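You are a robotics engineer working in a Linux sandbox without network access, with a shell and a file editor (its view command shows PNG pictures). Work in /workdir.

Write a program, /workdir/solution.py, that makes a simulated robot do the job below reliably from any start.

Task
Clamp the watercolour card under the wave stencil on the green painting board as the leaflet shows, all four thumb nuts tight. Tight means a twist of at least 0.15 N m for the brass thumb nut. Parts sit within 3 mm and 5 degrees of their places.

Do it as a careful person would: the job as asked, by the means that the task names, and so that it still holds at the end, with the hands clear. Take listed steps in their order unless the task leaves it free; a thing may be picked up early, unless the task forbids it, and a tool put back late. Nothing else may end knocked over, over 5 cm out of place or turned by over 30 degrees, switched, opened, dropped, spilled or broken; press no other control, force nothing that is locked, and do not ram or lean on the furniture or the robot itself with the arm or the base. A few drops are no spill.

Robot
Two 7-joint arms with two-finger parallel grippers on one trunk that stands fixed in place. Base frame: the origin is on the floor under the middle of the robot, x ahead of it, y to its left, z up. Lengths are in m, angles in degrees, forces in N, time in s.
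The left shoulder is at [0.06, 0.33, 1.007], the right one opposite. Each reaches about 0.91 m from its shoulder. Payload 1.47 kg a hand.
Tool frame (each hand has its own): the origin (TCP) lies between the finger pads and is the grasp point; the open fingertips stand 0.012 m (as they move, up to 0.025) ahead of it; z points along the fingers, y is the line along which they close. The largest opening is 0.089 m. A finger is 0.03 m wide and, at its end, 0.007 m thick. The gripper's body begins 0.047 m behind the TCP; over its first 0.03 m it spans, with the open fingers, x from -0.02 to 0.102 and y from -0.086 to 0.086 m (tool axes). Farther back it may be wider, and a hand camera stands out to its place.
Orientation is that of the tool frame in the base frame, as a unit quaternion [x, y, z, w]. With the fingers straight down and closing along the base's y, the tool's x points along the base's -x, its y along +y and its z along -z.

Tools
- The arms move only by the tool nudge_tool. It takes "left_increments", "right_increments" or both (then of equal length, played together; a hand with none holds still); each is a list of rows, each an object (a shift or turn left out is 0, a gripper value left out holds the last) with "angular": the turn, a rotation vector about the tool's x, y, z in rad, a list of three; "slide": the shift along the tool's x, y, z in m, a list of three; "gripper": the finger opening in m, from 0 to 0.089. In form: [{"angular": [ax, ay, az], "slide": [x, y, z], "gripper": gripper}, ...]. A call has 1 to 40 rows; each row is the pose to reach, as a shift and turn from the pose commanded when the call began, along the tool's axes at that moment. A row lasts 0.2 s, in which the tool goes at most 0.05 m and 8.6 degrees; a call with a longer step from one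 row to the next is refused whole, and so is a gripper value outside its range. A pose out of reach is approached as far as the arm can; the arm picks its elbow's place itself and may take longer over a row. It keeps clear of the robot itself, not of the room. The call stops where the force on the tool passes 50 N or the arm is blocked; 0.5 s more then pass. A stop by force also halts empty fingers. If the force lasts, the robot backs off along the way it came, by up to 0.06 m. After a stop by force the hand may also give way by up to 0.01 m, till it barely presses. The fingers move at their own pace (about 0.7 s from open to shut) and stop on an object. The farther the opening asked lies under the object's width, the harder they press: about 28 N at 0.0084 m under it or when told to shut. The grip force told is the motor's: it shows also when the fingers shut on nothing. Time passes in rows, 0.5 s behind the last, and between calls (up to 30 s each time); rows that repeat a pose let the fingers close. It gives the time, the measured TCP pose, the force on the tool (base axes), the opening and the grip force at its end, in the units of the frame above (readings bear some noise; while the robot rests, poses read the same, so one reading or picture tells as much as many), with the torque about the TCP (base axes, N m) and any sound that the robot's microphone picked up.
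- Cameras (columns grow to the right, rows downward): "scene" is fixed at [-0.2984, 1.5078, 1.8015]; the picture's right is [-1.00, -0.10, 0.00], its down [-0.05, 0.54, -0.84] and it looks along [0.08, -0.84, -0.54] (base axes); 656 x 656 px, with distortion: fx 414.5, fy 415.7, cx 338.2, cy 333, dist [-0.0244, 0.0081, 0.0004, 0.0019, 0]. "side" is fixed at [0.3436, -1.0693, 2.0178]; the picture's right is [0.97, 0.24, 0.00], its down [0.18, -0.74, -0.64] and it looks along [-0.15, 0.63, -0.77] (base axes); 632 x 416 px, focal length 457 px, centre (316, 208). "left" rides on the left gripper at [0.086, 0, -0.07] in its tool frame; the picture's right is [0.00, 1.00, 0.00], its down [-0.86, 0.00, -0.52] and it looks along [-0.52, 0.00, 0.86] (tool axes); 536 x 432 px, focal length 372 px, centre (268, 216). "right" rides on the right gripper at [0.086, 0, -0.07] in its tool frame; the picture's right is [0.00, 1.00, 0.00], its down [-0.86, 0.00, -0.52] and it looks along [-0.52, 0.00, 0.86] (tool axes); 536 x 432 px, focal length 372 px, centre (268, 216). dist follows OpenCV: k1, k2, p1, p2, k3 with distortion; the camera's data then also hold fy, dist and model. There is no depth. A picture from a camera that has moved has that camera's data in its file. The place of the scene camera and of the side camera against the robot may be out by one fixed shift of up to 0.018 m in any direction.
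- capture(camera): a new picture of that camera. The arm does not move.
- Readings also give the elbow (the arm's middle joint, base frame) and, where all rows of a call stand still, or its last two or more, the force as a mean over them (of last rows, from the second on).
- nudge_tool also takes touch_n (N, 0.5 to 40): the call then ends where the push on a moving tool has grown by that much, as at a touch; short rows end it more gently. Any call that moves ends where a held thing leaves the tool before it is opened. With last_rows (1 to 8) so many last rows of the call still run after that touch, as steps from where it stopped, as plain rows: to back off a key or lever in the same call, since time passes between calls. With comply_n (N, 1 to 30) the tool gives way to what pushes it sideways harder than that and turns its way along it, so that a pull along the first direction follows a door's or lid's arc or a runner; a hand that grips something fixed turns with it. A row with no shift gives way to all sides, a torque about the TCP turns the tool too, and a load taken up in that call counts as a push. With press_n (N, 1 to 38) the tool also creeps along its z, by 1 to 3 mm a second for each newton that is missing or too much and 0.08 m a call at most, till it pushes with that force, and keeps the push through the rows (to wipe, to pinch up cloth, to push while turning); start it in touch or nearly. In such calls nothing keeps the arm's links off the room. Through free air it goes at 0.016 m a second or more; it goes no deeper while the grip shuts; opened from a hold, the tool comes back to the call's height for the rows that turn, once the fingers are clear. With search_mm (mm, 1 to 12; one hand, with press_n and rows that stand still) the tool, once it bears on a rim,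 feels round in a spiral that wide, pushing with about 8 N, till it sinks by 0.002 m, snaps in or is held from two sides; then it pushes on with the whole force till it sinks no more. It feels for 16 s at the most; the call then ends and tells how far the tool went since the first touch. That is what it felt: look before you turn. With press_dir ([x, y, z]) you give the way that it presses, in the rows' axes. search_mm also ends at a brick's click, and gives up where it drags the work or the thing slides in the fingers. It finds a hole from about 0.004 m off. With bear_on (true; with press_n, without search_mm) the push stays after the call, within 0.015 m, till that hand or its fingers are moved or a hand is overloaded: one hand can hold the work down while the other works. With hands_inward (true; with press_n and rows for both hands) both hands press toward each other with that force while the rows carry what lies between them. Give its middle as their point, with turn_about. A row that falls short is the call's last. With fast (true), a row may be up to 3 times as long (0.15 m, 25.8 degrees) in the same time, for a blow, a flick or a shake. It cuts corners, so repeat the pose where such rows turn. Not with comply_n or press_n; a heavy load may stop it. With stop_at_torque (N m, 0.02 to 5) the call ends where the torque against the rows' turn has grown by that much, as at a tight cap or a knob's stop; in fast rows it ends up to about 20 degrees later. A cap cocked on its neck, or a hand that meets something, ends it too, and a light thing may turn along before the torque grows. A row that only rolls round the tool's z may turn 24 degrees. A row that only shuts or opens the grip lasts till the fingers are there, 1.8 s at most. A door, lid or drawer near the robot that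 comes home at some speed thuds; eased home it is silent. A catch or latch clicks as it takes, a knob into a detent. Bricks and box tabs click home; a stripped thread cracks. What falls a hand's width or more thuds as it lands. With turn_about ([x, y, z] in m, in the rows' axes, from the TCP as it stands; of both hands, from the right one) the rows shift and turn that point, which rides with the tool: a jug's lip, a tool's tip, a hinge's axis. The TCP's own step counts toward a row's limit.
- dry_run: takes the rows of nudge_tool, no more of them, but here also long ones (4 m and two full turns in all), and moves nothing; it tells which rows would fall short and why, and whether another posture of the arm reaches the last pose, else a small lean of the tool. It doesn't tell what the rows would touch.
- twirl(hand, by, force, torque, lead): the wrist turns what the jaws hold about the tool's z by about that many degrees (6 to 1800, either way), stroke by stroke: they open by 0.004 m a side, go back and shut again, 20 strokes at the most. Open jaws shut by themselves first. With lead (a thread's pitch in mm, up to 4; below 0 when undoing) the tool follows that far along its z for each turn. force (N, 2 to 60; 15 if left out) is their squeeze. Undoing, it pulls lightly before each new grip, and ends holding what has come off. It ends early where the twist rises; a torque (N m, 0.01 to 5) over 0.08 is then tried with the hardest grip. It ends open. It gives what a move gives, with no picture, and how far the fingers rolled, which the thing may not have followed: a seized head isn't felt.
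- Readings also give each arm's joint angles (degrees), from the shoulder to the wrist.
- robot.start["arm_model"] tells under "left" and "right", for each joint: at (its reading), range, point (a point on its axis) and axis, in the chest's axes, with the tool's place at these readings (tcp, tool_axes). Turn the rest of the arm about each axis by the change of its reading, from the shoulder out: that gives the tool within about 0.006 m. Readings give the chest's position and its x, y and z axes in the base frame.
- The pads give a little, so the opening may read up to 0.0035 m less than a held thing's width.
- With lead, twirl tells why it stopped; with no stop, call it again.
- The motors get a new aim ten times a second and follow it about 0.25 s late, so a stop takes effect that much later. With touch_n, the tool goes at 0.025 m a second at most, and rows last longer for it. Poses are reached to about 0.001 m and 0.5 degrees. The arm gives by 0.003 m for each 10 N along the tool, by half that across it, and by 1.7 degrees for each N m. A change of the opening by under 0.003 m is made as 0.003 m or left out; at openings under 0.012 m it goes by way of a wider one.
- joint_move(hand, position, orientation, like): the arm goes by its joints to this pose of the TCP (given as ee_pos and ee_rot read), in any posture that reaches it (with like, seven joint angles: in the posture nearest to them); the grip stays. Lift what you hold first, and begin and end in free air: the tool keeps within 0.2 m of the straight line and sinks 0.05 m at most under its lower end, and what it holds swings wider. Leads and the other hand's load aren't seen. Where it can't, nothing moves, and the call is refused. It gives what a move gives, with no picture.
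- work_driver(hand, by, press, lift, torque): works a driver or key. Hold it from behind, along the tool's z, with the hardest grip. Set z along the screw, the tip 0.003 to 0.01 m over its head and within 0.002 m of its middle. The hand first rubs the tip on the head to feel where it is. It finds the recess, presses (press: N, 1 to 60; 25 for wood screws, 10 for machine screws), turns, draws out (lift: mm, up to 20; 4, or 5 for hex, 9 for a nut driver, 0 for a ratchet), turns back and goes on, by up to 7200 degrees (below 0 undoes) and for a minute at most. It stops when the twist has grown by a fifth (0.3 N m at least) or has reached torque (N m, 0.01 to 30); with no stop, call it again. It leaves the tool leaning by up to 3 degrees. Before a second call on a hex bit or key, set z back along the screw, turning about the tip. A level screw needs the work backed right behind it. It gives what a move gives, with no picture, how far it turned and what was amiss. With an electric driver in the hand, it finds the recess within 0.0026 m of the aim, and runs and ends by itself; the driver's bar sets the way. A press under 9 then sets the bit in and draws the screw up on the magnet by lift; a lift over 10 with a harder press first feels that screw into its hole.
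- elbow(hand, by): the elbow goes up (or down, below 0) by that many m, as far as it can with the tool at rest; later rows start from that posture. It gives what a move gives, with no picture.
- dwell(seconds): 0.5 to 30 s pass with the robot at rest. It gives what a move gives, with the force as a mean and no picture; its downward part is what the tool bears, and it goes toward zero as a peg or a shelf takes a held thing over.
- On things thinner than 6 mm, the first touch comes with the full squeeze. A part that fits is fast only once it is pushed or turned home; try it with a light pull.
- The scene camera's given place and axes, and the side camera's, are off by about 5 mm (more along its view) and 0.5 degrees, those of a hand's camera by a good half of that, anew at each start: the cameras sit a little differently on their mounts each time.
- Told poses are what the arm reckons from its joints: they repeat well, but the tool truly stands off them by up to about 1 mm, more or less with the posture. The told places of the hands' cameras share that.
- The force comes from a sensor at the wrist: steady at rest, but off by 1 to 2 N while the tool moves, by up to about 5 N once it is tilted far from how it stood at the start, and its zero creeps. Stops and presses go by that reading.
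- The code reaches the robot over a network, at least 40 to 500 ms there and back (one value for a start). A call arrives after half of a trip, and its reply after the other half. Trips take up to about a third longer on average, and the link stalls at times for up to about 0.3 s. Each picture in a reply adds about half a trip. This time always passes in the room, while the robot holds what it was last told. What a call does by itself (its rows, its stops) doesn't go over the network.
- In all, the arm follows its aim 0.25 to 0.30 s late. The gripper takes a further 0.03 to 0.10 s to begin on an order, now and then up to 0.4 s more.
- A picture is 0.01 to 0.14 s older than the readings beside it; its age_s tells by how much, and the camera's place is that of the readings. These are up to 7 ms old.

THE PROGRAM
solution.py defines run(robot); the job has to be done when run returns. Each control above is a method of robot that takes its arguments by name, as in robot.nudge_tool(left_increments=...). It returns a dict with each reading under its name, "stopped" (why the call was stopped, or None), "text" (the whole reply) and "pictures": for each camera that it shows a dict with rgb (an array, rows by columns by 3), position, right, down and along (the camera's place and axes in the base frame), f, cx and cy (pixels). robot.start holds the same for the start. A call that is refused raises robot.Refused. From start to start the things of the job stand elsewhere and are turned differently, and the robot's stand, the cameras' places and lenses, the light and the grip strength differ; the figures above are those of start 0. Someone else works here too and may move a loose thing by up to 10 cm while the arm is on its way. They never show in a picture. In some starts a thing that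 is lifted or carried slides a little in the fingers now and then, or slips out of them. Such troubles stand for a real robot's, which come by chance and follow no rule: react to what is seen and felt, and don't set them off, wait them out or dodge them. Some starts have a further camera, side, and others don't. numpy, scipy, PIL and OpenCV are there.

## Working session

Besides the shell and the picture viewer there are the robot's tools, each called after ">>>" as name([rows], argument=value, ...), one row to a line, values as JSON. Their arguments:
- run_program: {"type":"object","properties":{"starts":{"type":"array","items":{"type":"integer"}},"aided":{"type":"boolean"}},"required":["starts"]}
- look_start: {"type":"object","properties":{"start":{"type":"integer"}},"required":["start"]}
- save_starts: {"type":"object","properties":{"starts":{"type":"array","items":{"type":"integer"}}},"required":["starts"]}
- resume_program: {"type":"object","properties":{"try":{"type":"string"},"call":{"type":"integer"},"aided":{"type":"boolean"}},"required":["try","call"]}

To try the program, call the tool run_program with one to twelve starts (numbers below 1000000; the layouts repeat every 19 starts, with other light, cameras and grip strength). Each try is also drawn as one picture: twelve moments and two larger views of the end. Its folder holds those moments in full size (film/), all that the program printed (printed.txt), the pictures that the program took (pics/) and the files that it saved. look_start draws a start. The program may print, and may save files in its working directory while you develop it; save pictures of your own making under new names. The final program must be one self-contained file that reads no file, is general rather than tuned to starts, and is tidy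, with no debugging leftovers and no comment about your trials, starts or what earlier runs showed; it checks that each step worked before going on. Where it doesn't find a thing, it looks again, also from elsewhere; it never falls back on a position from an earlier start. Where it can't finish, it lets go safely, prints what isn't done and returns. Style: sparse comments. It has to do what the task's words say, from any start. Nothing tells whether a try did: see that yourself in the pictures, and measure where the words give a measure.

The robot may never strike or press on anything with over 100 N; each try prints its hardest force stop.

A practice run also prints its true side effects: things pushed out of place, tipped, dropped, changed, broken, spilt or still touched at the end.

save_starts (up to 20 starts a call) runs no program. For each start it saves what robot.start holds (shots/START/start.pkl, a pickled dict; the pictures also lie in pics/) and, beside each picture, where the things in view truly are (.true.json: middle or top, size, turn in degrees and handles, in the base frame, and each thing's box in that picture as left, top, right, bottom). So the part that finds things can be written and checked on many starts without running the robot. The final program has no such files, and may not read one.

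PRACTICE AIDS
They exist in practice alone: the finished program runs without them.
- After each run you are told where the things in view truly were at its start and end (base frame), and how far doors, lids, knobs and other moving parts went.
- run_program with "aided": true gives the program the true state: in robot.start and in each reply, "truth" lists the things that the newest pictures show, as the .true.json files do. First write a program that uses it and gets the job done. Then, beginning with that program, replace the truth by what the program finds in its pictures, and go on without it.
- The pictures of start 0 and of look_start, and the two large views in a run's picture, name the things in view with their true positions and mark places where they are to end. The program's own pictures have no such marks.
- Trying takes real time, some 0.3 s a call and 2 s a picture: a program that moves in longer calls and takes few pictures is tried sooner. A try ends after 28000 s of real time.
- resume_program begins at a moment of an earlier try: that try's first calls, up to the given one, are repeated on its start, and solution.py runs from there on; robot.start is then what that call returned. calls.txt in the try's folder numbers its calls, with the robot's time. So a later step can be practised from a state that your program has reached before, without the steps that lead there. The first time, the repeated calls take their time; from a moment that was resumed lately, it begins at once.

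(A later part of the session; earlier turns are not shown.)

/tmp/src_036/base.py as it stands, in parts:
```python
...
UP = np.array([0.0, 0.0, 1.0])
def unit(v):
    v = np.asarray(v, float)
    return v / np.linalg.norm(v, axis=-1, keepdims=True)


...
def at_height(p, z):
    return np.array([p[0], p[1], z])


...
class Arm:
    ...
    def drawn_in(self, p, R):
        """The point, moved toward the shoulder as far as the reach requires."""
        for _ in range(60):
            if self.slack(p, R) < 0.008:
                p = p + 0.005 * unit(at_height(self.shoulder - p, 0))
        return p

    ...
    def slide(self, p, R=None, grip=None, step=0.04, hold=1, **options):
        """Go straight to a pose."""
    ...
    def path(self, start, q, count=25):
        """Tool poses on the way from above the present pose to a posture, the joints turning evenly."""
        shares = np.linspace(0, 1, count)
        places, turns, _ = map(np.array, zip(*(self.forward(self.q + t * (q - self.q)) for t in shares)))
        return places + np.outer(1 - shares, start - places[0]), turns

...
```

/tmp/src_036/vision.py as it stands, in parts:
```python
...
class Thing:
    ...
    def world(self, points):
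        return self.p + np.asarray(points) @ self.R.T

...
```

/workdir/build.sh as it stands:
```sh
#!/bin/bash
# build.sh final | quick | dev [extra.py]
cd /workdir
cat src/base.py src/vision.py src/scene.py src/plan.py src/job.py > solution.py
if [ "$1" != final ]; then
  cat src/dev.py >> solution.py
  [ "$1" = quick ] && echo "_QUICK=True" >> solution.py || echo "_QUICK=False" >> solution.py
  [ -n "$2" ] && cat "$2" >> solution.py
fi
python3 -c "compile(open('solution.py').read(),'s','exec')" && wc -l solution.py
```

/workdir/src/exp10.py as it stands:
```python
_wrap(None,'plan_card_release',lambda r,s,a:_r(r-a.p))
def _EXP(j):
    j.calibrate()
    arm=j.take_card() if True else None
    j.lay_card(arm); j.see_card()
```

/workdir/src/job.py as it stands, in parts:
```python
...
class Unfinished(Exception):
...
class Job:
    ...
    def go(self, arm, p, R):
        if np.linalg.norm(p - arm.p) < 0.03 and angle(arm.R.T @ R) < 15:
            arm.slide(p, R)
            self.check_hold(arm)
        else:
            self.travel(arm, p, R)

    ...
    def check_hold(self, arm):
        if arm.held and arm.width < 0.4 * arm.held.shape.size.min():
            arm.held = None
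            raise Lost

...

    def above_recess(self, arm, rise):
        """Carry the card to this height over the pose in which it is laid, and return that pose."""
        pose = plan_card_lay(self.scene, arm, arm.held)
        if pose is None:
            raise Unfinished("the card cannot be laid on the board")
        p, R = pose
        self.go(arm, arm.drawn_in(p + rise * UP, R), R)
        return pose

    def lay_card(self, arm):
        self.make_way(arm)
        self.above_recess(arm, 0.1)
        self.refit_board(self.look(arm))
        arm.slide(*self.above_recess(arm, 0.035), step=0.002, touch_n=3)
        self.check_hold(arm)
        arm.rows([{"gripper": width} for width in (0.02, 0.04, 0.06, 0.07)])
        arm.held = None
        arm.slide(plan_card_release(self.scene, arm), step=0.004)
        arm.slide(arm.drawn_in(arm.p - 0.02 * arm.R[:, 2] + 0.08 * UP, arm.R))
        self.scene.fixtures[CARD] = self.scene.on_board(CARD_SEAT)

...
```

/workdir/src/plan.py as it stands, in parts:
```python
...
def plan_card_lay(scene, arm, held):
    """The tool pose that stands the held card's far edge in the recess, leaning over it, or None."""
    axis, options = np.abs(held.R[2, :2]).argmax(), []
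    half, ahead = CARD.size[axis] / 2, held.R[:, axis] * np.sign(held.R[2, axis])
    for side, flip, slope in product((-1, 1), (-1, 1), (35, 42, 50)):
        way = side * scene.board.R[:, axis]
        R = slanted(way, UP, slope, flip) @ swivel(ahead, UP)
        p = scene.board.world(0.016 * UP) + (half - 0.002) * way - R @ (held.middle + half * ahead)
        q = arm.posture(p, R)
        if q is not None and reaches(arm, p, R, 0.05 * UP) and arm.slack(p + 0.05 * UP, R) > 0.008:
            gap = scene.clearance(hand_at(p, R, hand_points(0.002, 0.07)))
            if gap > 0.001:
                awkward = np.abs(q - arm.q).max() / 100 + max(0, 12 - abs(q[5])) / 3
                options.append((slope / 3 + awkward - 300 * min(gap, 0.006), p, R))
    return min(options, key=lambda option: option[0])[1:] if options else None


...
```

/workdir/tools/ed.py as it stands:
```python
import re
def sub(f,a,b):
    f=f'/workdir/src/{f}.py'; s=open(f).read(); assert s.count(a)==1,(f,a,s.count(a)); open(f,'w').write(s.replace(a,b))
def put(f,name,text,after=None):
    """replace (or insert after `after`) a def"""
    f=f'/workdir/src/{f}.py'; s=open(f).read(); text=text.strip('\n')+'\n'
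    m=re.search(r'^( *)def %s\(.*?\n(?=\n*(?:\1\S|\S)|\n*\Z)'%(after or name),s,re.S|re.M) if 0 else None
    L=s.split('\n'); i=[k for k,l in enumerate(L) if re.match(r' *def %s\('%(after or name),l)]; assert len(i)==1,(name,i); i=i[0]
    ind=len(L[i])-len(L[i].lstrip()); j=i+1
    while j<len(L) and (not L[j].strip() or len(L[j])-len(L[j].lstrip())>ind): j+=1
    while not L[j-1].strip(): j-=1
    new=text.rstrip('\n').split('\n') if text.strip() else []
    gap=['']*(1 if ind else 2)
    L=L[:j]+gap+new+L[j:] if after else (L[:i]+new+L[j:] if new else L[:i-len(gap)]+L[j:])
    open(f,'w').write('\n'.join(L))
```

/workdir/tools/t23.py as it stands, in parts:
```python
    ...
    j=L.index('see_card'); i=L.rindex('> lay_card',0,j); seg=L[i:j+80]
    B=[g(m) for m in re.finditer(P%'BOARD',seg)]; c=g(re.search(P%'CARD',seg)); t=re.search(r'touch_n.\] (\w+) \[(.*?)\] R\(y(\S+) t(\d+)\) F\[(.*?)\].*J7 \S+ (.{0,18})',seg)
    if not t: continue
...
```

>>> run_program(starts=[103,116,122,128,129,102], aided=true)

```text
start 103: the program ran to its end; ended at 210 s after 108 calls; force stops 0; side effects: none; picture: runs/037_start103/film.png
truly, at the start (base frame, m): green painting board middle [0.512, 0.056, 0.759], turned 177.0 degrees; stiff watercolour card middle [0.694, 0.275, 0.806], turned 180.0 degrees; wave stencil middle [0.572, 0.275, 0.767], turned -90.0 degrees; clamp bar middle [0.6, -0.149, 0.753], turned -90.0 degrees; clamp bar middle [0.666, -0.248, 0.753], turned 180.0 degrees; brass thumb nut middle [0.483, -0.16, 0.747], turned -97.0 degrees; brass thumb nut middle [0.602, -0.314, 0.749], turned -15.0 degrees; brass thumb nut middle [0.505, -0.333, 0.747], turned 179.0 degrees; brass thumb nut middle [0.781, -0.236, 0.747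], turned 2.0 degrees; clamp board middle [0.6, -0.215, 0.744], turned -90.0 degrees; large blue pan middle [0.697, -0.432, 0.748], turned -88.0 degrees; large red pan middle [0.697, -0.492, 0.748], turned -94.0 degrees; large pink pan middle [0.77, -0.432, 0.748], turned -84.0 degrees; stencil rest middle [0.6, 0.275, 0.754], turned -90.0 degrees; large black pan middle [0.77, -0.492, 0.748], turned -87.0 degrees; large green pan middle [0.697, -0.552, 0.748], turned -84.0 degrees
truly, at the end (base frame, m): green painting board middle [0.512, 0.056, 0.759], turned 177.0 degrees; stiff watercolour card middle [0.509, 0.056, 0.758], turned -4.0 degrees; wave stencil middle [0.573, 0.275, 0.767], turned -90.0 degrees; clamp bar middle [0.6, -0.149, 0.753], turned -90.0 degrees; clamp bar middle [0.666, -0.248, 0.753], turned 180.0 degrees; brass thumb nut middle [0.602, -0.314, 0.749], turned -15.0 degrees; brass thumb nut middle [0.781, -0.236, 0.747], turned 2.0 degrees; large red pan middle [0.697, -0.492, 0.748], turned -94.0 degrees; large green pan middle [0.697, -0.552, 0.748], turned -84.0 degrees; large blue pan middle [0.697, -0.432, 0.748], turned -88.0 degrees

start 116: the program ran to its end; ended at 200 s after 104 calls; force stops 0; side effects: none; picture: runs/037_start116/film.png
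truly, at the start (base frame, m): green painting board middle [0.544, -0.026, 0.759], turned -52.0 degrees; stiff watercolour card middle [0.694, 0.225, 0.806], turned -180.0 degrees; wave stencil middle [0.572, 0.225, 0.767], turned -90.0 degrees; clamp bar middle [0.6, -0.199, 0.753], turned -90.0 degrees; clamp bar middle [0.634, -0.245, 0.753], turned 81.0 degrees; brass thumb nut middle [0.668, -0.38, 0.747], turned -89.0 degrees; brass thumb nut middle [0.509, -0.279, 0.755], turned -146.0 degrees; brass thumb nut middle [0.511, -0.364, 0.749], turned -72.0 degrees; brass thumb nut middle [0.827, -0.263, 0.747], turned -34.0 degrees; clamp board middle [0.6, -0.265, 0.744], turned -90.0 degrees; stencil rest middle [0.6, 0.225, 0.754], turned -90.0 degrees; large blue pan middle [0.697, -0.482, 0.748], turned -88.0 degrees; large red pan middle [0.697, -0.542, 0.748], turned -94.0 degrees; large pink pan middle [0.77, -0.482, 0.748], turned -84.0 degrees; large green pan middle [0.697, -0.602, 0.748], turned -84.0 degrees; large black pan middle [0.77, -0.542, 0.748], turned -87.0 degrees
truly, at the end (base frame, m): green painting board middle [0.544, -0.026, 0.759], turned -52.0 degrees; stiff watercolour card middle [0.541, -0.022, 0.758], turned -52.0 degrees; wave stencil middle [0.572, 0.225, 0.767], turned -90.0 degrees; clamp bar middle [0.6, -0.199, 0.753], turned -90.0 degrees; clamp bar middle [0.634, -0.245, 0.753], turned 81.0 degrees; brass thumb nut middle [0.668, -0.38, 0.747], turned -89.0 degrees; brass thumb nut middle [0.509, -0.279, 0.755], turned -146.0 degrees; brass thumb nut middle [0.511, -0.364, 0.749], turned -72.0 degrees; brass thumb nut middle [0.827, -0.263, 0.747], turned -34.0 degrees; large blue pan middle [0.697, -0.482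, 0.748], turned -88.0 degrees; large red pan middle [0.697, -0.542, 0.748], turned -94.0 degrees

start 122: the program ran to its end; ended at 210 s after 98 calls; force stops 0; side effects: none; picture: runs/037_start122/film.png
truly, at the start (base frame, m): green painting board middle [0.512, 0.056, 0.759], turned 177.0 degrees; stiff watercolour card middle [0.694, 0.275, 0.806], turned -180.0 degrees; wave stencil middle [0.572, 0.275, 0.767], turned -90.0 degrees; clamp bar middle [0.6, -0.149, 0.753], turned -90.0 degrees; clamp bar middle [0.666, -0.248, 0.753], turned 180.0 degrees; brass thumb nut middle [0.483, -0.16, 0.747], turned -97.0 degrees; brass thumb nut middle [0.602, -0.314, 0.749], turned -15.0 degrees; brass thumb nut middle [0.505, -0.333, 0.747], turned 179.0 degrees; brass thumb nut middle [0.781, -0.236, 0.747], turned 2.0 degrees; stencil rest middle [0.6, 0.275, 0.754], turned -90.0 degrees; clamp board middle [0.6, -0.215, 0.744], turned -90.0 degrees
truly, at the end (base frame, m): green painting board middle [0.512, 0.056, 0.759], turned 177.0 degrees; stiff watercolour card middle [0.512, 0.056, 0.757], turned -3.0 degrees; wave stencil middle [0.572, 0.275, 0.767], turned -90.0 degrees; clamp bar middle [0.6, -0.149, 0.753], turned -90.0 degrees; clamp bar middle [0.666, -0.248, 0.753], turned 180.0 degrees; brass thumb nut middle [0.483, -0.16, 0.747], turned -97.0 degrees; brass thumb nut middle [0.602, -0.314, 0.749], turned -15.0 degrees; brass thumb nut middle [0.505, -0.333, 0.747], turned 179.0 degrees; brass thumb nut middle [0.781, -0.236, 0.747], turned 2.0 degrees; large red pan middle [0.697, -0.492, 0.748], turned -94.0 degrees; large green pan middle [0.697, -0.552, 0.748], turned -84.0 degrees

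start 128: the program ran to its end; ended at 198 s after 106 calls; force stops 0; side effects: none; picture: runs/037_start128/film.png
truly, at the start (base frame, m): green painting board middle [0.654, 0.038, 0.759], turned -96.0 degrees; stiff watercolour card middle [0.701, 0.276, 0.806], turned -179.0 degrees; wave stencil middle [0.579, 0.275, 0.767], turned -89.0 degrees; clamp bar middle [0.595, -0.177, 0.753], turned -93.0 degrees; clamp bar middle [0.501, -0.283, 0.753], turned -159.0 degrees; brass thumb nut middle [0.594, -0.328, 0.755], turned 126.0 degrees; brass thumb nut middle [0.59, -0.109, 0.747], turned 0.0 degrees; brass thumb nut middle [0.621, -0.276, 0.755], turned 60.0 degrees; brass thumb nut middle [0.691, -0.276, 0.751], turned 2.0 degrees; clamp board middle [0.591, -0.243, 0.744], turned -93.0 degrees; stencil rest middle [0.607, 0.275, 0.754], turned -89.0 degrees; large blue pan middle [0.697, -0.432, 0.748], turned -88.0 degrees; large red pan middle [0.697, -0.492, 0.748], turned -94.0 degrees; large pink pan middle [0.77, -0.432, 0.748], turned -84.0 degrees; large black pan middle [0.77, -0.492, 0.748], turned -87.0 degrees; large green pan middle [0.697, -0.552, 0.748], turned -84.0 degrees
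truly, at the end (base frame, m): green painting board middle [0.654, 0.038, 0.759], turned -96.0 degrees; stiff watercolour card middle [0.647, -0.006, 0.772], turned -97.0 degrees; wave stencil middle [0.578, 0.275, 0.767], turned -89.0 degrees; clamp bar middle [0.595, -0.177, 0.753], turned -93.0 degrees; clamp bar middle [0.501, -0.283, 0.753], turned -159.0 degrees; brass thumb nut middle [0.594, -0.328, 0.755], turned 126.0 degrees; brass thumb nut middle [0.59, -0.109, 0.747], turned 0.0 degrees; brass thumb nut middle [0.621, -0.276, 0.755], turned 60.0 degrees; brass thumb nut middle [0.691, -0.276, 0.751], turned 2.0 degrees; large red pan middle [0.697, -0.492, 0.748], turned -94.0 degrees; large green pan middle [0.697, -0.552, 0.748], turned -84.0 degrees

start 129: the program ran to its end; ended at 201 s after 100 calls; force stops 0; side effects: none; picture: runs/037_start129/film.png
truly, at the start (base frame, m): green painting board middle [0.652, 0.026, 0.759], turned -85.0 degrees; stiff watercolour card middle [0.703, 0.252, 0.806], turned 173.0 degrees; wave stencil middle [0.582, 0.267, 0.767], turned -97.0 degrees; clamp bar middle [0.641, -0.33, 0.745], turned 93.0 degrees; clamp bar middle [0.494, -0.166, 0.751], turned 151.0 degrees; brass thumb nut middle [0.624, -0.268, 0.755], turned 74.0 degrees; brass thumb nut middle [0.665, -0.192, 0.755], turned 128.0 degrees; brass thumb nut middle [0.613, -0.119, 0.752], turned 1.0 degrees; brass thumb nut middle [0.739, -0.163, 0.747], turned -138.0 degrees; stencil rest middle [0.61, 0.263, 0.754], turned -97.0 degrees; clamp board middle [0.6, -0.215, 0.744], turned -90.0 degrees
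truly, at the end (base frame, m): green painting board middle [0.652, 0.026, 0.759], turned -85.0 degrees; stiff watercolour card middle [0.651, 0.026, 0.757], turned -85.0 degrees; wave stencil middle [0.581, 0.267, 0.767], turned -97.0 degrees; clamp bar middle [0.641, -0.33, 0.745], turned 93.0 degrees; clamp bar middle [0.494, -0.166, 0.751], turned 151.0 degrees; brass thumb nut middle [0.624, -0.268, 0.755], turned 74.0 degrees; brass thumb nut middle [0.665, -0.192, 0.755], turned 128.0 degrees; brass thumb nut middle [0.613, -0.119, 0.752], turned 1.0 degrees; brass thumb nut middle [0.739, -0.163, 0.747], turned -138.0 degrees; large red pan middle [0.697, -0.492, 0.748], turned -94.0 degrees; large green pan middle [0.697, -0.552, 0.748], turned -84.0 degrees

start 102: the program ran to its end; ended at 316 s after 151 calls; force stops 0; side effects: none; picture: runs/037_start102/film.png
truly, at the start (base frame, m): green painting board middle [0.684, -0.023, 0.759], turned 152.0 degrees; stiff watercolour card middle [0.794, 0.225, 0.806], turned -180.0 degrees; wave stencil middle [0.672, 0.225, 0.767], turned -90.0 degrees; clamp bar middle [0.757, -0.327, 0.753], turned 2.0 degrees; clamp bar middle [0.582, -0.367, 0.745], turned -180.0 degrees; brass thumb nut middle [0.657, -0.379, 0.751], turned -63.0 degrees; brass thumb nut middle [0.709, -0.293, 0.755], turned 163.0 degrees; brass thumb nut middle [0.586, -0.255, 0.747], turned -125.0 degrees; brass thumb nut middle [0.807, -0.207, 0.749], turned -24.0 degrees
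truly, at the end (base frame, m): green painting board middle [0.684, -0.023, 0.759], turned 152.0 degrees; stiff watercolour card middle [0.684, -0.024, 0.757], turned -28.0 degrees; wave stencil middle [0.651, 0.225, 0.767], turned -90.0 degrees; clamp bar middle [0.757, -0.327, 0.753], turned 2.0 degrees; clamp bar middle [0.582, -0.367, 0.745], turned -180.0 degrees; brass thumb nut middle [0.657, -0.379, 0.751], turned -63.0 degrees; brass thumb nut middle [0.709, -0.293, 0.755], turned 163.0 degrees; brass thumb nut middle [0.586, -0.255, 0.747], turned -125.0 degrees; brass thumb nut middle [0.807, -0.207, 0.749], turned -24.0 degrees
```

```bash
cd /workdir; python3 tools/t23* 037 | cut -c1-130; grep -h plan_card_release runs/037_*/log.txt; SKIP=zzz tools/lg 037_start128 150 180 170 | grep -v truth | head -30; grep -c . runs/037_start128/calls.txt; ls runs/037_start128/film
```

```text
037_start102 fit err [-1.6 -2. ] card [ 0.1 -0.6] z756.1 t0.2 hand -14.2 z817.8 t48 stop drags 0
037_start103 fit err [-0.7 -0.5] card [-3.4 -0.5] z756.9 t1.2 hand -13.7 z815.1 t48   drags 0
037_start116 fit err [-0.3 -0.1] card [-4.6 -0.3] z757.2 t1.4 hand -14.0 z815.2 t48   drags 0
037_start122 fit err [-0.3 -0.9] card [ 0.3 -0.4] z755.8 t0.1 hand -14.4 z820.1 t48 stop drags 0
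037_start128 fit err [-0.4  0.7] card [44.1 -2.2] z771.7 t16.3 hand -14.1 z850.6 t48 stop drags 0
037_start129 fit err [-0.4  0.3] card [-0. -0.] z756.2 t0.4 hand -14.2 z815.2 t48   drags 0
278#133  = plan_card_release [-37.1  19.6 -10. ]
182#94  = plan_card_release [-41.9   2.4  -5. ]
168#88  = plan_card_release [-25.6  33.3 -10. ]
179#84  = plan_card_release [-41.9   2.2 -10. ]
169#92  = plan_card_release [  4.5  41.8 -10. ]
173#86  = plan_card_release [ -3.9  41.8 -10. ]
153#81 = rows [touch_n] left [697.6 277.3 839.9] R(y91 t0) F[ 0.3 0.5 -0.2] w40.5 J3 9 J7 -81 
 card 82 154.8 [0.698, 0.276, 0.806] -5.0 90 tcp [0.6976, 0.2773, 0.8411] 0.0019 24.2 dist 35.1
 card 83 156.4 [0.698, 0.276, 0.806] 1.0 90 tcp [0.6977, 0.2774, 0.8661] 0.0019 24.2 dist 60.1
 card 84 157.8 [0.697, 0.276, 0.851] 2.0 90 tcp [0.6972, 0.2771, 0.9106] 0.0019 24.5 dist 59.6
158#84 > lay_card (left)
 card 85 161.5 [0.653, 0.009, 0.875] -97.0 42 tcp [0.6571, 0.0532, 0.9155] 0.0019 23.5 dist 60.1
 card 86 162.5 [0.651, 0.008, 0.875] -97.0 42 tcp [0.6551, 0.0519, 0.9159] 0.0019 24.0 dist 60.1
162#87 = refit_board <BOARD [654.3 39.1 740. ] y83.5 t0.0 s0.68>
 card 88 163.6 [0.651, 0.008, 0.875] -97.0 42 tcp [0.6552, 0.052, 0.916] 0.0019 24.1 dist 60.3
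 card 89 164.8 [0.651, 0.007, 0.812] -97.0 41 tcp [0.6554, 0.0519, 0.8512] 0.0019 24.4 dist 59.8
 card 90 165.8 [0.651, 0.008, 0.812] -97.0 40 tcp [0.6557, 0.0531, 0.851] 0.0024 24.6 dist 59.8
 card 91 167.1 [0.652, 0.007, 0.811] -97.0 40 tcp [0.6562, 0.0527, 0.8506] 0.0024 24.2 dist 60.6
167#91 = rows [touch_n] left [656.2 52.7 850.6] R(y173 t48) F[ 0.5 -2.9 2. ] w2.4 J3 19 J7 -22 r4 TOUCH
 card 92 169.3 [0.647, -0.006, 0.772] -97.0 16 tcp [0.6566, 0.0548, 0.8499] 0.0699 0.0 dist 99.3
169#92 = plan_card_release [ 4.5 41.8 -10. ]
 card 93 172.3 [0.647, -0.006, 0.772] -97.0 16 tcp [0.6611, 0.0968, 0.8394] 0.0699 0.1 dist 123.7
 card 94 173.7 [0.647, -0.006, 0.772] -97.0 16 tcp [0.6626, 0.1109, 0.9334] 0.0699 0.1 dist 199.9
 card 95 174.9 [0.647, -0.006, 0.772] -97.0 16 tcp [0.6626, 0.1108, 0.9332] 0.0888 0.1 dist 199.7
 card 96 175.8 [0.647, -0.006, 0.772] -97.0 16 tcp [0.6625, 0.1108, 0.9332] 0.0888 0.0 dist 199.7
 card 97 179.6 [0.647, -0.006, 0.772] -97.0 16 tcp [0.6574, 0.0461, 0.9189] 0.0888 0.0 dist 156.2
 card 98 180.6 [0.647, -0.006, 0.772] -97.0 16 tcp [0.6557, 0.0451, 0.9187] 0.0888 0.1 dist 155.6
 card 100 185.8 [0.647, -0.006, 0.772] -97.0 16 tcp [0.6508, 0.0368, 0.9189] 0.0888 0.1 dist 153.1
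 card 101 188.0 [0.647, -0.006, 0.772] -97.0 16 tcp [0.6505, 0.0342, 0.9186] 0.0888 0.1 dist 152.1
 card 102 189.0 [0.647, -0.006, 0.772] -97.0 16 tcp [0.6501, 0.0327, 0.9187] 0.0888 0.1 dist 151.8
106
00_0s.png
01_12s.png
02_30s.png
03_42s.png
04_52s.png
05_77s.png
06_90s.png
07_111s.png
08_138s.png
09_153s.png
10_186s.png
11_198s.png
```

```bash
cd /workdir && for s in 103 116 129 122; do echo == $s; grep -A16 "> lay_card" runs/037_start$s/log.txt | grep " card \|touch_n" | sed 's/  */ /g' | cut -c1-125 | tail -7 | head -6;  grep -B3 "> lay_card" runs/037_start$s/log.txt | grep " card " | sed 's/.*dist/dist/' | tr '\n' ' '; echo; done
```

```text
== 103
 card 89 172.8 [0.525, 0.055, 0.892] -3.0 138 tcp [0.4993, 0.0575, 0.9148] 0.0019 23.9 dist 34.4
 card 91 174.2 [0.524, 0.054, 0.828] -3.0 138 tcp [0.4987, 0.0567, 0.8505] 0.0019 23.6 dist 34.0
 card 92 175.2 [0.523, 0.055, 0.827] -4.0 138 tcp [0.4974, 0.0582, 0.85] 0.0019 24.1 dist 34.6
 card 93 179.6 [0.524, 0.055, 0.792] -3.0 138 tcp [0.4986, 0.0573, 0.8151] 0.0019 24.0 dist 34.4
180#93 = rows ['touch_n'] left [498.6 57.3 815.1] R(y87 t48) F[ 0.1 -0.4 0.9] w1.9 J3 4 J7 51 
 card 94 181.7 [0.514, 0.055, 0.778] -3.0 157 tcp [0.4984, 0.0575, 0.8144] 0.0701 0.1 dist 39.7
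dist 34.1 
== 116
 card 82 157.5 [0.549, -0.034, 0.893] -52.0 138 tcp [0.535, -0.0138, 0.9156] 0.0019 16.9 dist 33.4
 card 84 158.6 [0.549, -0.034, 0.893] -52.0 138 tcp [0.5351, -0.0137, 0.9155] 0.0019 16.8 dist 33.3
 card 85 160.0 [0.549, -0.034, 0.827] -52.0 138 tcp [0.5352, -0.0138, 0.8496] 0.0019 16.7 dist 33.3
 card 86 161.0 [0.55, -0.034, 0.827] -52.0 138 tcp [0.536, -0.0143, 0.8495] 0.0019 17.0 dist 33.0
 card 87 165.4 [0.55, -0.034, 0.793] -52.0 138 tcp [0.5356, -0.013, 0.8152] 0.0019 16.9 dist 33.8
165#87 = rows ['touch_n'] left [535.6 -13. 815.2] R(y38 t48) F[1.5 0.7 1.6] w1.9 J3 6 J7 -79 
dist 33.8 dist 33.7 
== 129
 card 80 162.1 [0.652, 0.016, 0.892] -84.0 42 tcp [0.6488, 0.0408, 0.9153] 0.0019 23.7 dist 34.2
 card 82 163.3 [0.652, 0.016, 0.892] -84.0 42 tcp [0.6487, 0.0408, 0.9153] 0.0019 24.1 dist 34.2
 card 83 164.6 [0.651, 0.017, 0.826] -84.0 42 tcp [0.6485, 0.0419, 0.849] 0.0019 24.6 dist 34.0
 card 84 165.7 [0.652, 0.015, 0.828] -84.0 42 tcp [0.649, 0.0404, 0.8512] 0.0019 24.2 dist 34.5
 card 85 170.4 [0.652, 0.016, 0.792] -84.0 42 tcp [0.6487, 0.0412, 0.8152] 0.0019 24.2 dist 34.4
170#85 = rows ['touch_n'] left [648.7 41.2 815.2] R(y-174 t48) F[ 1.6 -0.4 0.9] w1.9 J3 19 J7 -24 
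dist 33.9 
== 122
 card 78 167.5 [0.526, 0.054, 0.888] -5.0 138 tcp [0.4968, 0.0586, 0.9148] 0.002 23.6 dist 39.9
 card 79 168.7 [0.528, 0.054, 0.89] -5.0 138 tcp [0.4987, 0.0591, 0.9158] 0.002 24.2 dist 39.4
 card 81 170.6 [0.526, 0.052, 0.823] -5.0 138 tcp [0.4965, 0.0572, 0.8492] 0.002 23.6 dist 39.8
 card 82 171.8 [0.527, 0.053, 0.824] -5.0 138 tcp [0.4971, 0.0574, 0.8502] 0.002 24.3 dist 40.0
 card 83 176.2 [0.527, 0.053, 0.794] -5.0 138 tcp [0.4967, 0.0576, 0.8201] 0.002 24.2 dist 40.3
176#83 = rows ['touch_n'] left [496.7 57.6 820.1] R(y87 t48) F[-0.8 -0.2 0.8] w2.0 J3 5 J7 49 stopped in row 18 (left hand): 
dist 34.6 
```

```bash
cd /workdir && python3 - <<'E'
import sys; sys.path.insert(0,'tools')
from ed import *
sub('plan','p = scene.board.world(0.016 * UP) + (half - 0.002) * way - R @ (held.middle + half * ahead)','p = scene.board.world(0.016 * UP) + half * way - R @ (held.middle + half * ahead)')
put('job','above_recess','''
    def above_recess(self, arm, rise, short=0.0):
        """Carry the card to this height over the pose in which it is laid, or short of it, and return that pose."""
        pose = plan_card_lay(self.scene, arm, arm.held)
        if pose is None:
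            raise Unfinished("the card cannot be laid on the board")
        p, R = pose
        if short:
            p = arm.drawn_in(p - short * unit(at_height(R[2, 1] * R[:, 1], 0)), R)
        self.go(arm, arm.drawn_in(p + rise * UP, R), R)
        return p, R

    def feel_card(self, arm):
        """Touch the card's edge down in the recess, to learn how far it has slid between the pads."""
        p, R = self.above_recess(arm, 0.035, 0.03)
        arm.slide(p, R, step=0.002, touch_n=3)
        self.check_hold(arm)
        downhill = -R[2] * [1, 0, 1]
        arm.held.p += max(0, arm.p[2] - p[2] - 0.001) * downhill / (downhill @ downhill)
        arm.slide(arm.p + 0.012 * UP)
''')
sub('job','''        arm.slide(*self.above_recess(arm, 0.035), step=0.002, touch_n=3)
''','''        self.feel_card(arm)
        arm.slide(*self.above_recess(arm, 0.012), step=0.002, touch_n=3)
''')
E
sed -i "s/t=re.search(r'touch_n/seg=seg[seg.rindex('touch_n')-2:] if 0 else seg; t=re.search(r'(?s:.*)touch_n/" tools/t23*; ./build.sh dev src/exp10.py; tools/resume 037_start128
```

```text
1915 solution.py
[84, 94]
```

>>> run_program(starts=[103,116,122,128,129,102,105,109], aided=true)

```text
start 103: the program ran to its end; ended at 213 s after 111 calls; force stops 0; side effects: none; picture: runs/038_start103/film.png
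truly, at the start (base frame, m): green painting board middle [0.512, 0.056, 0.759], turned 177.0 degrees; stiff watercolour card middle [0.694, 0.275, 0.806], turned 180.0 degrees; wave stencil middle [0.572, 0.275, 0.767], turned -90.0 degrees; clamp bar middle [0.6, -0.149, 0.753], turned -90.0 degrees; clamp bar middle [0.666, -0.248, 0.753], turned 180.0 degrees; brass thumb nut middle [0.483, -0.16, 0.747], turned -97.0 degrees; brass thumb nut middle [0.602, -0.314, 0.749], turned -15.0 degrees; brass thumb nut middle [0.505, -0.333, 0.747], turned 179.0 degrees; brass thumb nut middle [0.781, -0.236, 0.747], turned 2.0 degrees; clamp board middle [0.6, -0.215, 0.744], turned -90.0 degrees; large blue pan middle [0.697, -0.432, 0.748], turned -88.0 degrees; large red pan middle [0.697, -0.492, 0.748], turned -94.0 degrees; large pink pan middle [0.77, -0.432, 0.748], turned -84.0 degrees; stencil rest middle [0.6, 0.275, 0.754], turned -90.0 degrees; large black pan middle [0.77, -0.492, 0.748], turned -87.0 degrees; large green pan middle [0.697, -0.552, 0.748], turned -84.0 degrees
truly, at the end (base frame, m): green painting board middle [0.512, 0.056, 0.759], turned 177.0 degrees; stiff watercolour card middle [0.512, 0.056, 0.757], turned -3.0 degrees; wave stencil middle [0.573, 0.275, 0.767], turned -90.0 degrees; clamp bar middle [0.6, -0.149, 0.753], turned -90.0 degrees; clamp bar middle [0.666, -0.248, 0.753], turned 180.0 degrees; brass thumb nut middle [0.602, -0.314, 0.749], turned -15.0 degrees; brass thumb nut middle [0.781, -0.236, 0.747], turned 2.0 degrees; large red pan middle [0.697, -0.492, 0.748], turned -94.0 degrees; large green pan middle [0.697, -0.552, 0.748], turned -84.0 degrees

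start 116: the program ran to its end; ended at 213 s after 109 calls; force stops 0; side effects: none; picture: runs/038_start116/film.png
truly, at the start (base frame, m): green painting board middle [0.544, -0.026, 0.759], turned -52.0 degrees; stiff watercolour card middle [0.694, 0.225, 0.806], turned -180.0 degrees; wave stencil middle [0.572, 0.225, 0.767], turned -90.0 degrees; clamp bar middle [0.6, -0.199, 0.753], turned -90.0 degrees; clamp bar middle [0.634, -0.245, 0.753], turned 81.0 degrees; brass thumb nut middle [0.668, -0.38, 0.747], turned -89.0 degrees; brass thumb nut middle [0.509, -0.279, 0.755], turned -146.0 degrees; brass thumb nut middle [0.511, -0.364, 0.749], turned -72.0 degrees; brass thumb nut middle [0.827, -0.263, 0.747], turned -34.0 degrees; clamp board middle [0.6, -0.265, 0.744], turned -90.0 degrees; stencil rest middle [0.6, 0.225, 0.754], turned -90.0 degrees; large blue pan middle [0.697, -0.482, 0.748], turned -88.0 degrees; large red pan middle [0.697, -0.542, 0.748], turned -94.0 degrees; large pink pan middle [0.77, -0.482, 0.748], turned -84.0 degrees; large green pan middle [0.697, -0.602, 0.748], turned -84.0 degrees; large black pan middle [0.77, -0.542, 0.748], turned -87.0 degrees
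truly, at the end (base frame, m): green painting board middle [0.544, -0.026, 0.759], turned -52.0 degrees; stiff watercolour card middle [0.544, -0.026, 0.757], turned -52.0 degrees; wave stencil middle [0.573, 0.225, 0.767], turned -90.0 degrees; clamp bar middle [0.6, -0.199, 0.753], turned -90.0 degrees; clamp bar middle [0.634, -0.245, 0.753], turned 81.0 degrees; brass thumb nut middle [0.668, -0.38, 0.747], turned -89.0 degrees; brass thumb nut middle [0.509, -0.279, 0.755], turned -146.0 degrees; brass thumb nut middle [0.511, -0.364, 0.749], turned -72.0 degrees; brass thumb nut middle [0.827, -0.263, 0.747], turned -34.0 degrees; large blue pan middle [0.697, -0.482, 0.748], turned -88.0 degrees; large red pan middle [0.697, -0.542, 0.748], turned -94.0 degrees

start 122: the program ran to its end; ended at 168 s after 79 calls; force stops 0; side effects: none; picture: runs/038_start122/film.png
truly, at the start (base frame, m): green painting board middle [0.512, 0.056, 0.759], turned 177.0 degrees; stiff watercolour card middle [0.694, 0.275, 0.806], turned -180.0 degrees; wave stencil middle [0.572, 0.275, 0.767], turned -90.0 degrees; clamp bar middle [0.6, -0.149, 0.753], turned -90.0 degrees; clamp bar middle [0.666, -0.248, 0.753], turned 180.0 degrees; brass thumb nut middle [0.483, -0.16, 0.747], turned -97.0 degrees; brass thumb nut middle [0.602, -0.314, 0.749], turned -15.0 degrees; brass thumb nut middle [0.505, -0.333, 0.747], turned 179.0 degrees; brass thumb nut middle [0.781, -0.236, 0.747], turned 2.0 degrees; stencil rest middle [0.6, 0.275, 0.754], turned -90.0 degrees; clamp board middle [0.6, -0.215, 0.744], turned -90.0 degrees
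truly, at the end (base frame, m): green painting board middle [0.512, 0.056, 0.759], turned 177.0 degrees; stiff watercolour card middle [0.691, 0.275, 0.806], turned 0.0 degrees; wave stencil middle [0.573, 0.275, 0.767], turned -90.0 degrees; clamp bar middle [0.6, -0.149, 0.753], turned -90.0 degrees; clamp bar middle [0.666, -0.248, 0.753], turned 180.0 degrees; brass thumb nut middle [0.483, -0.16, 0.747], turned -97.0 degrees; brass thumb nut middle [0.602, -0.314, 0.749], turned -15.0 degrees; brass thumb nut middle [0.505, -0.333, 0.747], turned 179.0 degrees; brass thumb nut middle [0.781, -0.236, 0.747], turned 2.0 degrees; large red pan middle [0.697, -0.492, 0.748], turned -94.0 degrees; large green pan middle [0.697, -0.552, 0.748], turned -84.0 degrees
Stopped: a move fell short. Not done: laying the card, fitting the stencil, fitting a clamp bar, fitting a clamp bar, fitting a thumb nut, fitting a thumb nut, fitting a thumb nut, fitting a thumb nut, making sure that 4 of the four thumb nuts are tight.

start 128: the program ran to its end; ended at 207 s after 108 calls; force stops 0; side effects: none; picture: runs/038_start128/film.png
truly, at the start (base frame, m): green painting board middle [0.654, 0.038, 0.759], turned -96.0 degrees; stiff watercolour card middle [0.701, 0.276, 0.806], turned -179.0 degrees; wave stencil middle [0.579, 0.275, 0.767], turned -89.0 degrees; clamp bar middle [0.595, -0.177, 0.753], turned -93.0 degrees; clamp bar middle [0.501, -0.283, 0.753], turned -159.0 degrees; brass thumb nut middle [0.594, -0.328, 0.755], turned 126.0 degrees; brass thumb nut middle [0.59, -0.109, 0.747], turned 0.0 degrees; brass thumb nut middle [0.621, -0.276, 0.755], turned 60.0 degrees; brass thumb nut middle [0.691, -0.276, 0.751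], turned 2.0 degrees; clamp board middle [0.591, -0.243, 0.744], turned -93.0 degrees; stencil rest middle [0.607, 0.275, 0.754], turned -89.0 degrees; large blue pan middle [0.697, -0.432, 0.748], turned -88.0 degrees; large red pan middle [0.697, -0.492, 0.748], turned -94.0 degrees; large pink pan middle [0.77, -0.432, 0.748], turned -84.0 degrees; large black pan middle [0.77, -0.492, 0.748], turned -87.0 degrees; large green pan middle [0.697, -0.552, 0.748], turned -84.0 degrees
truly, at the end (base frame, m): green painting board middle [0.654, 0.038, 0.759], turned -96.0 degrees; stiff watercolour card middle [0.654, 0.038, 0.757], turned -96.0 degrees; wave stencil middle [0.577, 0.275, 0.767], turned -89.0 degrees; clamp bar middle [0.595, -0.177, 0.753], turned -93.0 degrees; clamp bar middle [0.501, -0.283, 0.753], turned -159.0 degrees; brass thumb nut middle [0.594, -0.328, 0.755], turned 126.0 degrees; brass thumb nut middle [0.59, -0.109, 0.747], turned 0.0 degrees; brass thumb nut middle [0.621, -0.276, 0.755], turned 60.0 degrees; brass thumb nut middle [0.691, -0.276, 0.751], turned 2.0 degrees; large red pan middle [0.697, -0.492, 0.748], turned -94.0 degrees; large green pan middle [0.697, -0.552, 0.748], turned -84.0 degrees

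start 129: the program ran to its end; ended at 207 s after 105 calls; force stops 0; side effects: none; picture: runs/038_start129/film.png
truly, at the start (base frame, m): green painting board middle [0.652, 0.026, 0.759], turned -85.0 degrees; stiff watercolour card middle [0.703, 0.252, 0.806], turned 173.0 degrees; wave stencil middle [0.582, 0.267, 0.767], turned -97.0 degrees; clamp bar middle [0.641, -0.33, 0.745], turned 93.0 degrees; clamp bar middle [0.494, -0.166, 0.751], turned 151.0 degrees; brass thumb nut middle [0.624, -0.268, 0.755], turned 74.0 degrees; brass thumb nut middle [0.665, -0.192, 0.755], turned 128.0 degrees; brass thumb nut middle [0.613, -0.119, 0.752], turned 1.0 degrees; brass thumb nut middle [0.739, -0.163, 0.747], turned -138.0 degrees; stencil rest middle [0.61, 0.263, 0.754], turned -97.0 degrees; clamp board middle [0.6, -0.215, 0.744], turned -90.0 degrees
truly, at the end (base frame, m): green painting board middle [0.652, 0.026, 0.759], turned -85.0 degrees; stiff watercolour card middle [0.652, 0.026, 0.757], turned -85.0 degrees; wave stencil middle [0.58, 0.267, 0.767], turned -97.0 degrees; clamp bar middle [0.641, -0.33, 0.745], turned 93.0 degrees; clamp bar middle [0.494, -0.166, 0.751], turned 151.0 degrees; brass thumb nut middle [0.624, -0.268, 0.755], turned 74.0 degrees; brass thumb nut middle [0.665, -0.192, 0.755], turned 128.0 degrees; brass thumb nut middle [0.613, -0.119, 0.752], turned 1.0 degrees; brass thumb nut middle [0.739, -0.163, 0.747], turned -138.0 degrees; large red pan middle [0.697, -0.492, 0.748], turned -94.0 degrees; large green pan middle [0.697, -0.552, 0.748], turned -84.0 degrees; large blue pan middle [0.697, -0.432, 0.748], turned -88.0 degrees

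start 102: the program ran to its end; ended at 319 s after 154 calls; force stops 0; side effects: none; picture: runs/038_start102/film.png
truly, at the start (base frame, m): green painting board middle [0.684, -0.023, 0.759], turned 152.0 degrees; stiff watercolour card middle [0.794, 0.225, 0.806], turned -180.0 degrees; wave stencil middle [0.672, 0.225, 0.767], turned -90.0 degrees; clamp bar middle [0.757, -0.327, 0.753], turned 2.0 degrees; clamp bar middle [0.582, -0.367, 0.745], turned -180.0 degrees; brass thumb nut middle [0.657, -0.379, 0.751], turned -63.0 degrees; brass thumb nut middle [0.709, -0.293, 0.755], turned 163.0 degrees; brass thumb nut middle [0.586, -0.255, 0.747], turned -125.0 degrees; brass thumb nut middle [0.807, -0.207, 0.749], turned -24.0 degrees
truly, at the end (base frame, m): green painting board middle [0.684, -0.023, 0.759], turned 152.0 degrees; stiff watercolour card middle [0.683, -0.023, 0.757], turned -28.0 degrees; wave stencil middle [0.65, 0.225, 0.767], turned -90.0 degrees; clamp bar middle [0.757, -0.327, 0.753], turned 2.0 degrees; clamp bar middle [0.582, -0.367, 0.745], turned -180.0 degrees; brass thumb nut middle [0.657, -0.379, 0.751], turned -63.0 degrees; brass thumb nut middle [0.709, -0.293, 0.755], turned 163.0 degrees; brass thumb nut middle [0.586, -0.255, 0.747], turned -125.0 degrees; brass thumb nut middle [0.807, -0.207, 0.749], turned -24.0 degrees

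start 105: the program ran to its end; ended at 250 s after 105 calls; force stops 0; side effects: none; picture: runs/038_start105/film.png
truly, at the start (base frame, m): green painting board middle [0.611, 0.028, 0.759], turned 123.0 degrees; stiff watercolour card middle [0.686, 0.274, 0.806], turned 180.0 degrees; wave stencil middle [0.564, 0.275, 0.767], turned -90.0 degrees; clamp bar middle [0.587, -0.146, 0.753], turned -90.0 degrees; clamp bar middle [0.514, -0.195, 0.753], turned -88.0 degrees; brass thumb nut middle [0.499, -0.293, 0.755], turned 156.0 degrees; brass thumb nut middle [0.637, -0.197, 0.755], turned 63.0 degrees; brass thumb nut middle [0.666, -0.34, 0.747], turned 106.0 degrees; brass thumb nut middle [0.846, -0.253, 0.747], turned 17.0 degrees; stencil rest middle [0.592, 0.274, 0.754], turned -90.0 degrees; clamp board middle [0.587, -0.212, 0.744], turned -90.0 degrees
truly, at the end (base frame, m): green painting board middle [0.611, 0.028, 0.759], turned 123.0 degrees; stiff watercolour card middle [0.61, 0.03, 0.757], turned -57.0 degrees; wave stencil middle [0.564, 0.274, 0.767], turned -90.0 degrees; clamp bar middle [0.587, -0.146, 0.753], turned -90.0 degrees; clamp bar middle [0.514, -0.195, 0.753], turned -88.0 degrees; brass thumb nut middle [0.499, -0.293, 0.755], turned 156.0 degrees; brass thumb nut middle [0.637, -0.197, 0.755], turned 63.0 degrees; brass thumb nut middle [0.666, -0.34, 0.747], turned 106.0 degrees; brass thumb nut middle [0.846, -0.253, 0.747], turned 17.0 degrees; large red pan middle [0.697, -0.492, 0.748], turned -94.0 degrees; large green pan middle [0.697, -0.552, 0.748], turned -84.0 degrees

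start 109: the program ran to its end; ended at 207 s after 109 calls; force stops 0; side effects: none; picture: runs/038_start109/film.png
truly, at the start (base frame, m): green painting board middle [0.654, 0.038, 0.759], turned -96.0 degrees; stiff watercolour card middle [0.701, 0.276, 0.806], turned -179.0 degrees; wave stencil middle [0.579, 0.275, 0.767], turned -89.0 degrees; clamp bar middle [0.595, -0.177, 0.753], turned -93.0 degrees; clamp bar middle [0.501, -0.283, 0.753], turned -159.0 degrees; brass thumb nut middle [0.594, -0.328, 0.755], turned 126.0 degrees; brass thumb nut middle [0.59, -0.109, 0.747], turned 0.0 degrees; brass thumb nut middle [0.621, -0.276, 0.755], turned 60.0 degrees; brass thumb nut middle [0.691, -0.276, 0.751], turned 2.0 degrees; stencil rest middle [0.607, 0.275, 0.754], turned -89.0 degrees; clamp board middle [0.591, -0.243, 0.744], turned -93.0 degrees
truly, at the end (base frame, m): green painting board middle [0.654, 0.038, 0.759], turned -96.0 degrees; stiff watercolour card middle [0.654, 0.038, 0.757], turned -96.0 degrees; wave stencil middle [0.578, 0.274, 0.767], turned -89.0 degrees; clamp bar middle [0.595, -0.177, 0.753], turned -93.0 degrees; clamp bar middle [0.501, -0.283, 0.753], turned -159.0 degrees; brass thumb nut middle [0.594, -0.328, 0.755], turned 126.0 degrees; brass thumb nut middle [0.59, -0.109, 0.747], turned 0.0 degrees; brass thumb nut middle [0.621, -0.276, 0.755], turned 60.0 degrees; brass thumb nut middle [0.691, -0.276, 0.751], turned 2.0 degrees; large red pan middle [0.697, -0.492, 0.748], turned -94.0 degrees; large green pan middle [0.697, -0.552, 0.748], turned -84.0 degrees
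```

```bash
cd /workdir && python3 tools/t23* 038 | cut -c1-130; for s in 128 105 109 102; do echo == $s; grep -A36 "> lay_card" runs/038_start$s/log.txt | grep -B1 -A1 "touch_n" | grep -v "^--" | sed 's/  */ /g' | cut -c1-125; done; echo; SKIP=zzz tools/lg 038_start122 150 180 170 | grep -v truth | head
```

```text
038_start102 fit err [-1.7 -1.8] card [-0.8 -0.3] z756.6 t0.5 hand -13.4 z815.4 t48   drags 0
038_start103 fit err [-0.7 -0.1] card [-0.1  0.1] z755.6 t0.5 hand -11.7 z814.9 t48   drags 0
038_start105 fit err [-1.8 -0.9] card [-1.8  0.2] z756.6 t0.6 hand -23.7 z815.6 t55 stop drags 0
038_start109 fit err [-0.5  0.6] card [-0.3 -0.4] z755.6 t0.1 hand -11.9 z815.9 t48   drags 0
038_start116 fit err [-0.3 -0.1] card [-0.4 -0.3] z755.7 t0.3 hand -11.7 z815.3 t48   drags 0
038_start128 fit err [0.1 1.2] card [-0.3 -0. ] z755.8 t0.3 hand -21.9 z810.4 t55   drags 0
038_start129 fit err [-0.5  0. ] card [0.5 0.7] z755.8 t0.3 hand -11.7 z815.4 t48   drags 0
== 128
 truth stiff watercol [0.656, 0.05, 0.792] -96.0 41
173#90 = rows ['touch_n'] left [659.4 79.3 818.8] R(y173 t49) F[ 0.5 -0.1 0.5] w1.9 J3 18 J7 -26 stopped in row 18 (left hand
 card 91 174.1 [0.655, 0.05, 0.804] -96.0 42 tcp [0.659, 0.0797, 0.8306] 0.0019 23.7 dist 40.1
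 truth stiff watercol [0.653, 0.028, 0.787] -97.0 35
177#93 = rows ['touch_n'] left [657.3 60.3 810.4] R(y173 t55) F[0.1 0. 2.4] w1.9 J3 22 J7 -30 
 card 94 179.6 [0.654, 0.036, 0.771] -97.0 16 tcp [0.6569, 0.0605, 0.8089] 0.0699 0.2 dist 45.2
== 105
 truth stiff watercol [0.603, 0.041, 0.793] -56.0 41
211#87 = rows ['touch_n'] left [585.1 64.8 819.2] R(y-147 t48) F[ 0. -0.3 1. ] w2.0 J3 4 J7 -41 stopped in row 19 (left hand)
 card 88 212.5 [0.605, 0.036, 0.801] -56.0 42 tcp [0.585, 0.064, 0.8308] 0.002 24.5 dist 45.5
 truth stiff watercol [0.618, 0.017, 0.79] -56.0 34
216#90 = rows ['touch_n'] left [596.3 48.3 815.6] R(y-147 t55) F[ 0. -0.2 1.1] w2.0 J3 4 J7 -52 stopped in row 6 (left hand):
 card 91 218.4 [0.612, 0.027, 0.774] -57.0 18 tcp [0.596, 0.0486, 0.8148] 0.07 0.0 dist 48.9
== 109
 truth stiff watercol [0.656, 0.055, 0.793] -96.0 42
171#87 = rows ['touch_n'] left [657.8 80.2 815.3] R(y174 t48) F[-0.1 -0.4 -0.6] w2.0 J3 17 J7 -26 
 card 88 171.6 [0.655, 0.055, 0.805] -96.0 42 tcp [0.6577, 0.0802, 0.8271] 0.002 23.6 dist 33.6
 truth stiff watercol [0.652, 0.025, 0.793] -97.0 42
178#93 = rows ['touch_n'] left [654.1 50.2 815.9] R(y174 t48) F[ 0.2 -0.6 -0.1] w2.0 J3 18 J7 -25 
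 card 94 179.7 [0.653, 0.034, 0.778] -96.0 23 tcp [0.6539, 0.0504, 0.8156] 0.07 0.0 dist 41.0
== 102
 truth stiff watercol [0.668, -0.015, 0.793] -28.0 138
276#133 = rows ['touch_n'] left [646.4 -2.5 815.6] R(y62 t48) F[0.8 0. 0.9] w1.9 J3 -33 J7 -39 
 card 134 277.4 [0.668, -0.015, 0.804] -28.0 138 tcp [0.6459, -0.0024, 0.8266] 0.0019 24.3 dist 34.0
 truth stiff watercol [0.694, -0.029, 0.793] -28.0 138
281#136 = rows ['touch_n'] left [672.1 -16.4 815.4] R(y62 t48) F[ 0. -0.1 0.6] w1.9 J3 -29 J7 -37 
 card 137 283.0 [0.686, -0.024, 0.778] -28.0 157 tcp [0.6721, -0.0162, 0.8151] 0.0699 0.1 dist 40.4

158#74 = rows [touch_n] left [693.6 275.9 840.3] R(y90 t0) F[0. 0.1 0.2] w40.3 J3 9 J7 -82 
 card 75 159.6 [0.694, 0.275, 0.806] 0.0 90 tcp [0.6937, 0.2759, 0.8404] 0.002 24.1 dist 34.4
 card 76 161.6 [0.694, 0.275, 0.831] -4.0 90 tcp [0.6935, 0.2762, 0.8658] 0.002 24.2 dist 34.8
 card 77 163.1 [0.691, 0.275, 0.806] 0.0 94 tcp [0.6943, 0.2756, 0.9114] 0.0 20.9 dist 105.5
163#77 = rows [] left [694.3 275.6 911.4] R(y90 t0) F[0.1 0. 0.2] w0.0 J3 9 J7 -82 r4 the held thing left the tool; the comman 
163#77 ! take_card Lost line 1206
163#77 > finish ()
 card 78 167.1 [0.691, 0.275, 0.806] 0.0 94 tcp [0.3998, 0.5005, 1.0798] 0.0 21.2 dist 458.9
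 card 79 168.4 [0.691, 0.275, 0.806] 0.0 94 tcp [0.4003, 0.5004, 1.0796] 0.0 21.1 dist 458.4
end 168.4 cpu 23.5352
```

```bash
cd /workdir/runs && n=0; for d in 0[0-3]*; do [ -f $d/log.txt ] || continue; grep -q "> take_card" $d/log.txt && n=$((n+1)); awk -v d=$d '/> take_card/{c=1} /> fit_part/{c=0} c&&/left the tool|thud|! (take_card|lay_card|scoop)|> scoop_card/{print d, substr($0,1,14), ($0~/left the tool/?"LEFT":$2" "$3" "$4)}' $d/log.txt | head -4; done; echo total $n; grep -l "cannot be taken" */printed.txt
```

```text
017_start13 97#37  ! take_ ! take_card KeyError
017_start7 102#38  ! take ! take_card KeyError
018_start7 152#64  ! lay_ ! lay_card Unfinished
020_start58 139#49  = swin LEFT
020_start58 139#49  ! lay_ ! lay_card Lost
020_start62 109#43  = rows LEFT
020_start62 109#43  ! take ! take_card Lost
022_start72 181#83  = rows LEFT
022_start72 181#83  ! take ! take_card Lost
024_start76 164#84  = rows LEFT
024_start76 164#84  ! take ! take_card Lost
024_start77 183#82  ! take ! take_card Lost
024_start77 268#128 > scoo > scoop_card (<CARD
024_start78 207#86  ! take ! take_card Lost
024_start78 298#130 > scoo > scoop_card (<CARD
024_start79 191#91  ! take ! take_card Lost
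024_start79 279#140 > scoo > scoop_card (<CARD
024_start80 168#81  ! take ! take_card Lost
024_start80 244#125 > scoo > scoop_card (<CARD
024_start80 286#145 > scoo > scoop_card (<CARD
024_start80 336#165 > scoo > scoop_card (<CARD
024_start81 183#83  ! take ! take_card Lost
024_start81 267#130 > scoo > scoop_card (<CARD
024_start82 174#82  ! take ! take_card Lost
024_start82 257#127 > scoo > scoop_card (<CARD
024_start83 297#129  ! tak ! take_card Lost
024_start83 388#175 > scoo > scoop_card (<CARD
024_start84 166#79  ! take ! take_card Lost
024_start84 240#124 > scoo > scoop_card (<CARD
024_start86 178#82  ! take ! take_card Lost
024_start86 267#131 > scoo > scoop_card (<CARD
024_start87 206#88  ! take ! take_card Lost
024_start87 305#135 > scoo > scoop_card (<CARD
026_start94 168#83  ! lay_ ! lay_card Lost
031_start100 195#85  ! lay_ ! lay_card Lost
031_start100 261#110  ! lay ! lay_card Lost
031_start102 274#128  ! lay ! lay_card Lost
031_start102 345#157  ! lay ! lay_card Lost
031_start102 414#183  ! lay ! lay_card Lost
031_start102 486#212  ! lay ! lay_card Lost
031_start107 182#85  ! lay_ ! lay_card Lost
031_start107 248#111  ! lay ! lay_card Lost
031_start107 317#138  ! lay ! lay_card Lost
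031_start107 380#164  ! lay ! lay_card Lost
031_start109 172#83  ! lay_ ! lay_card Lost
038_start122 163#77  = rows LEFT
038_start122 163#77  ! take ! take_card Lost
total 122
024_start78/printed.txt
```

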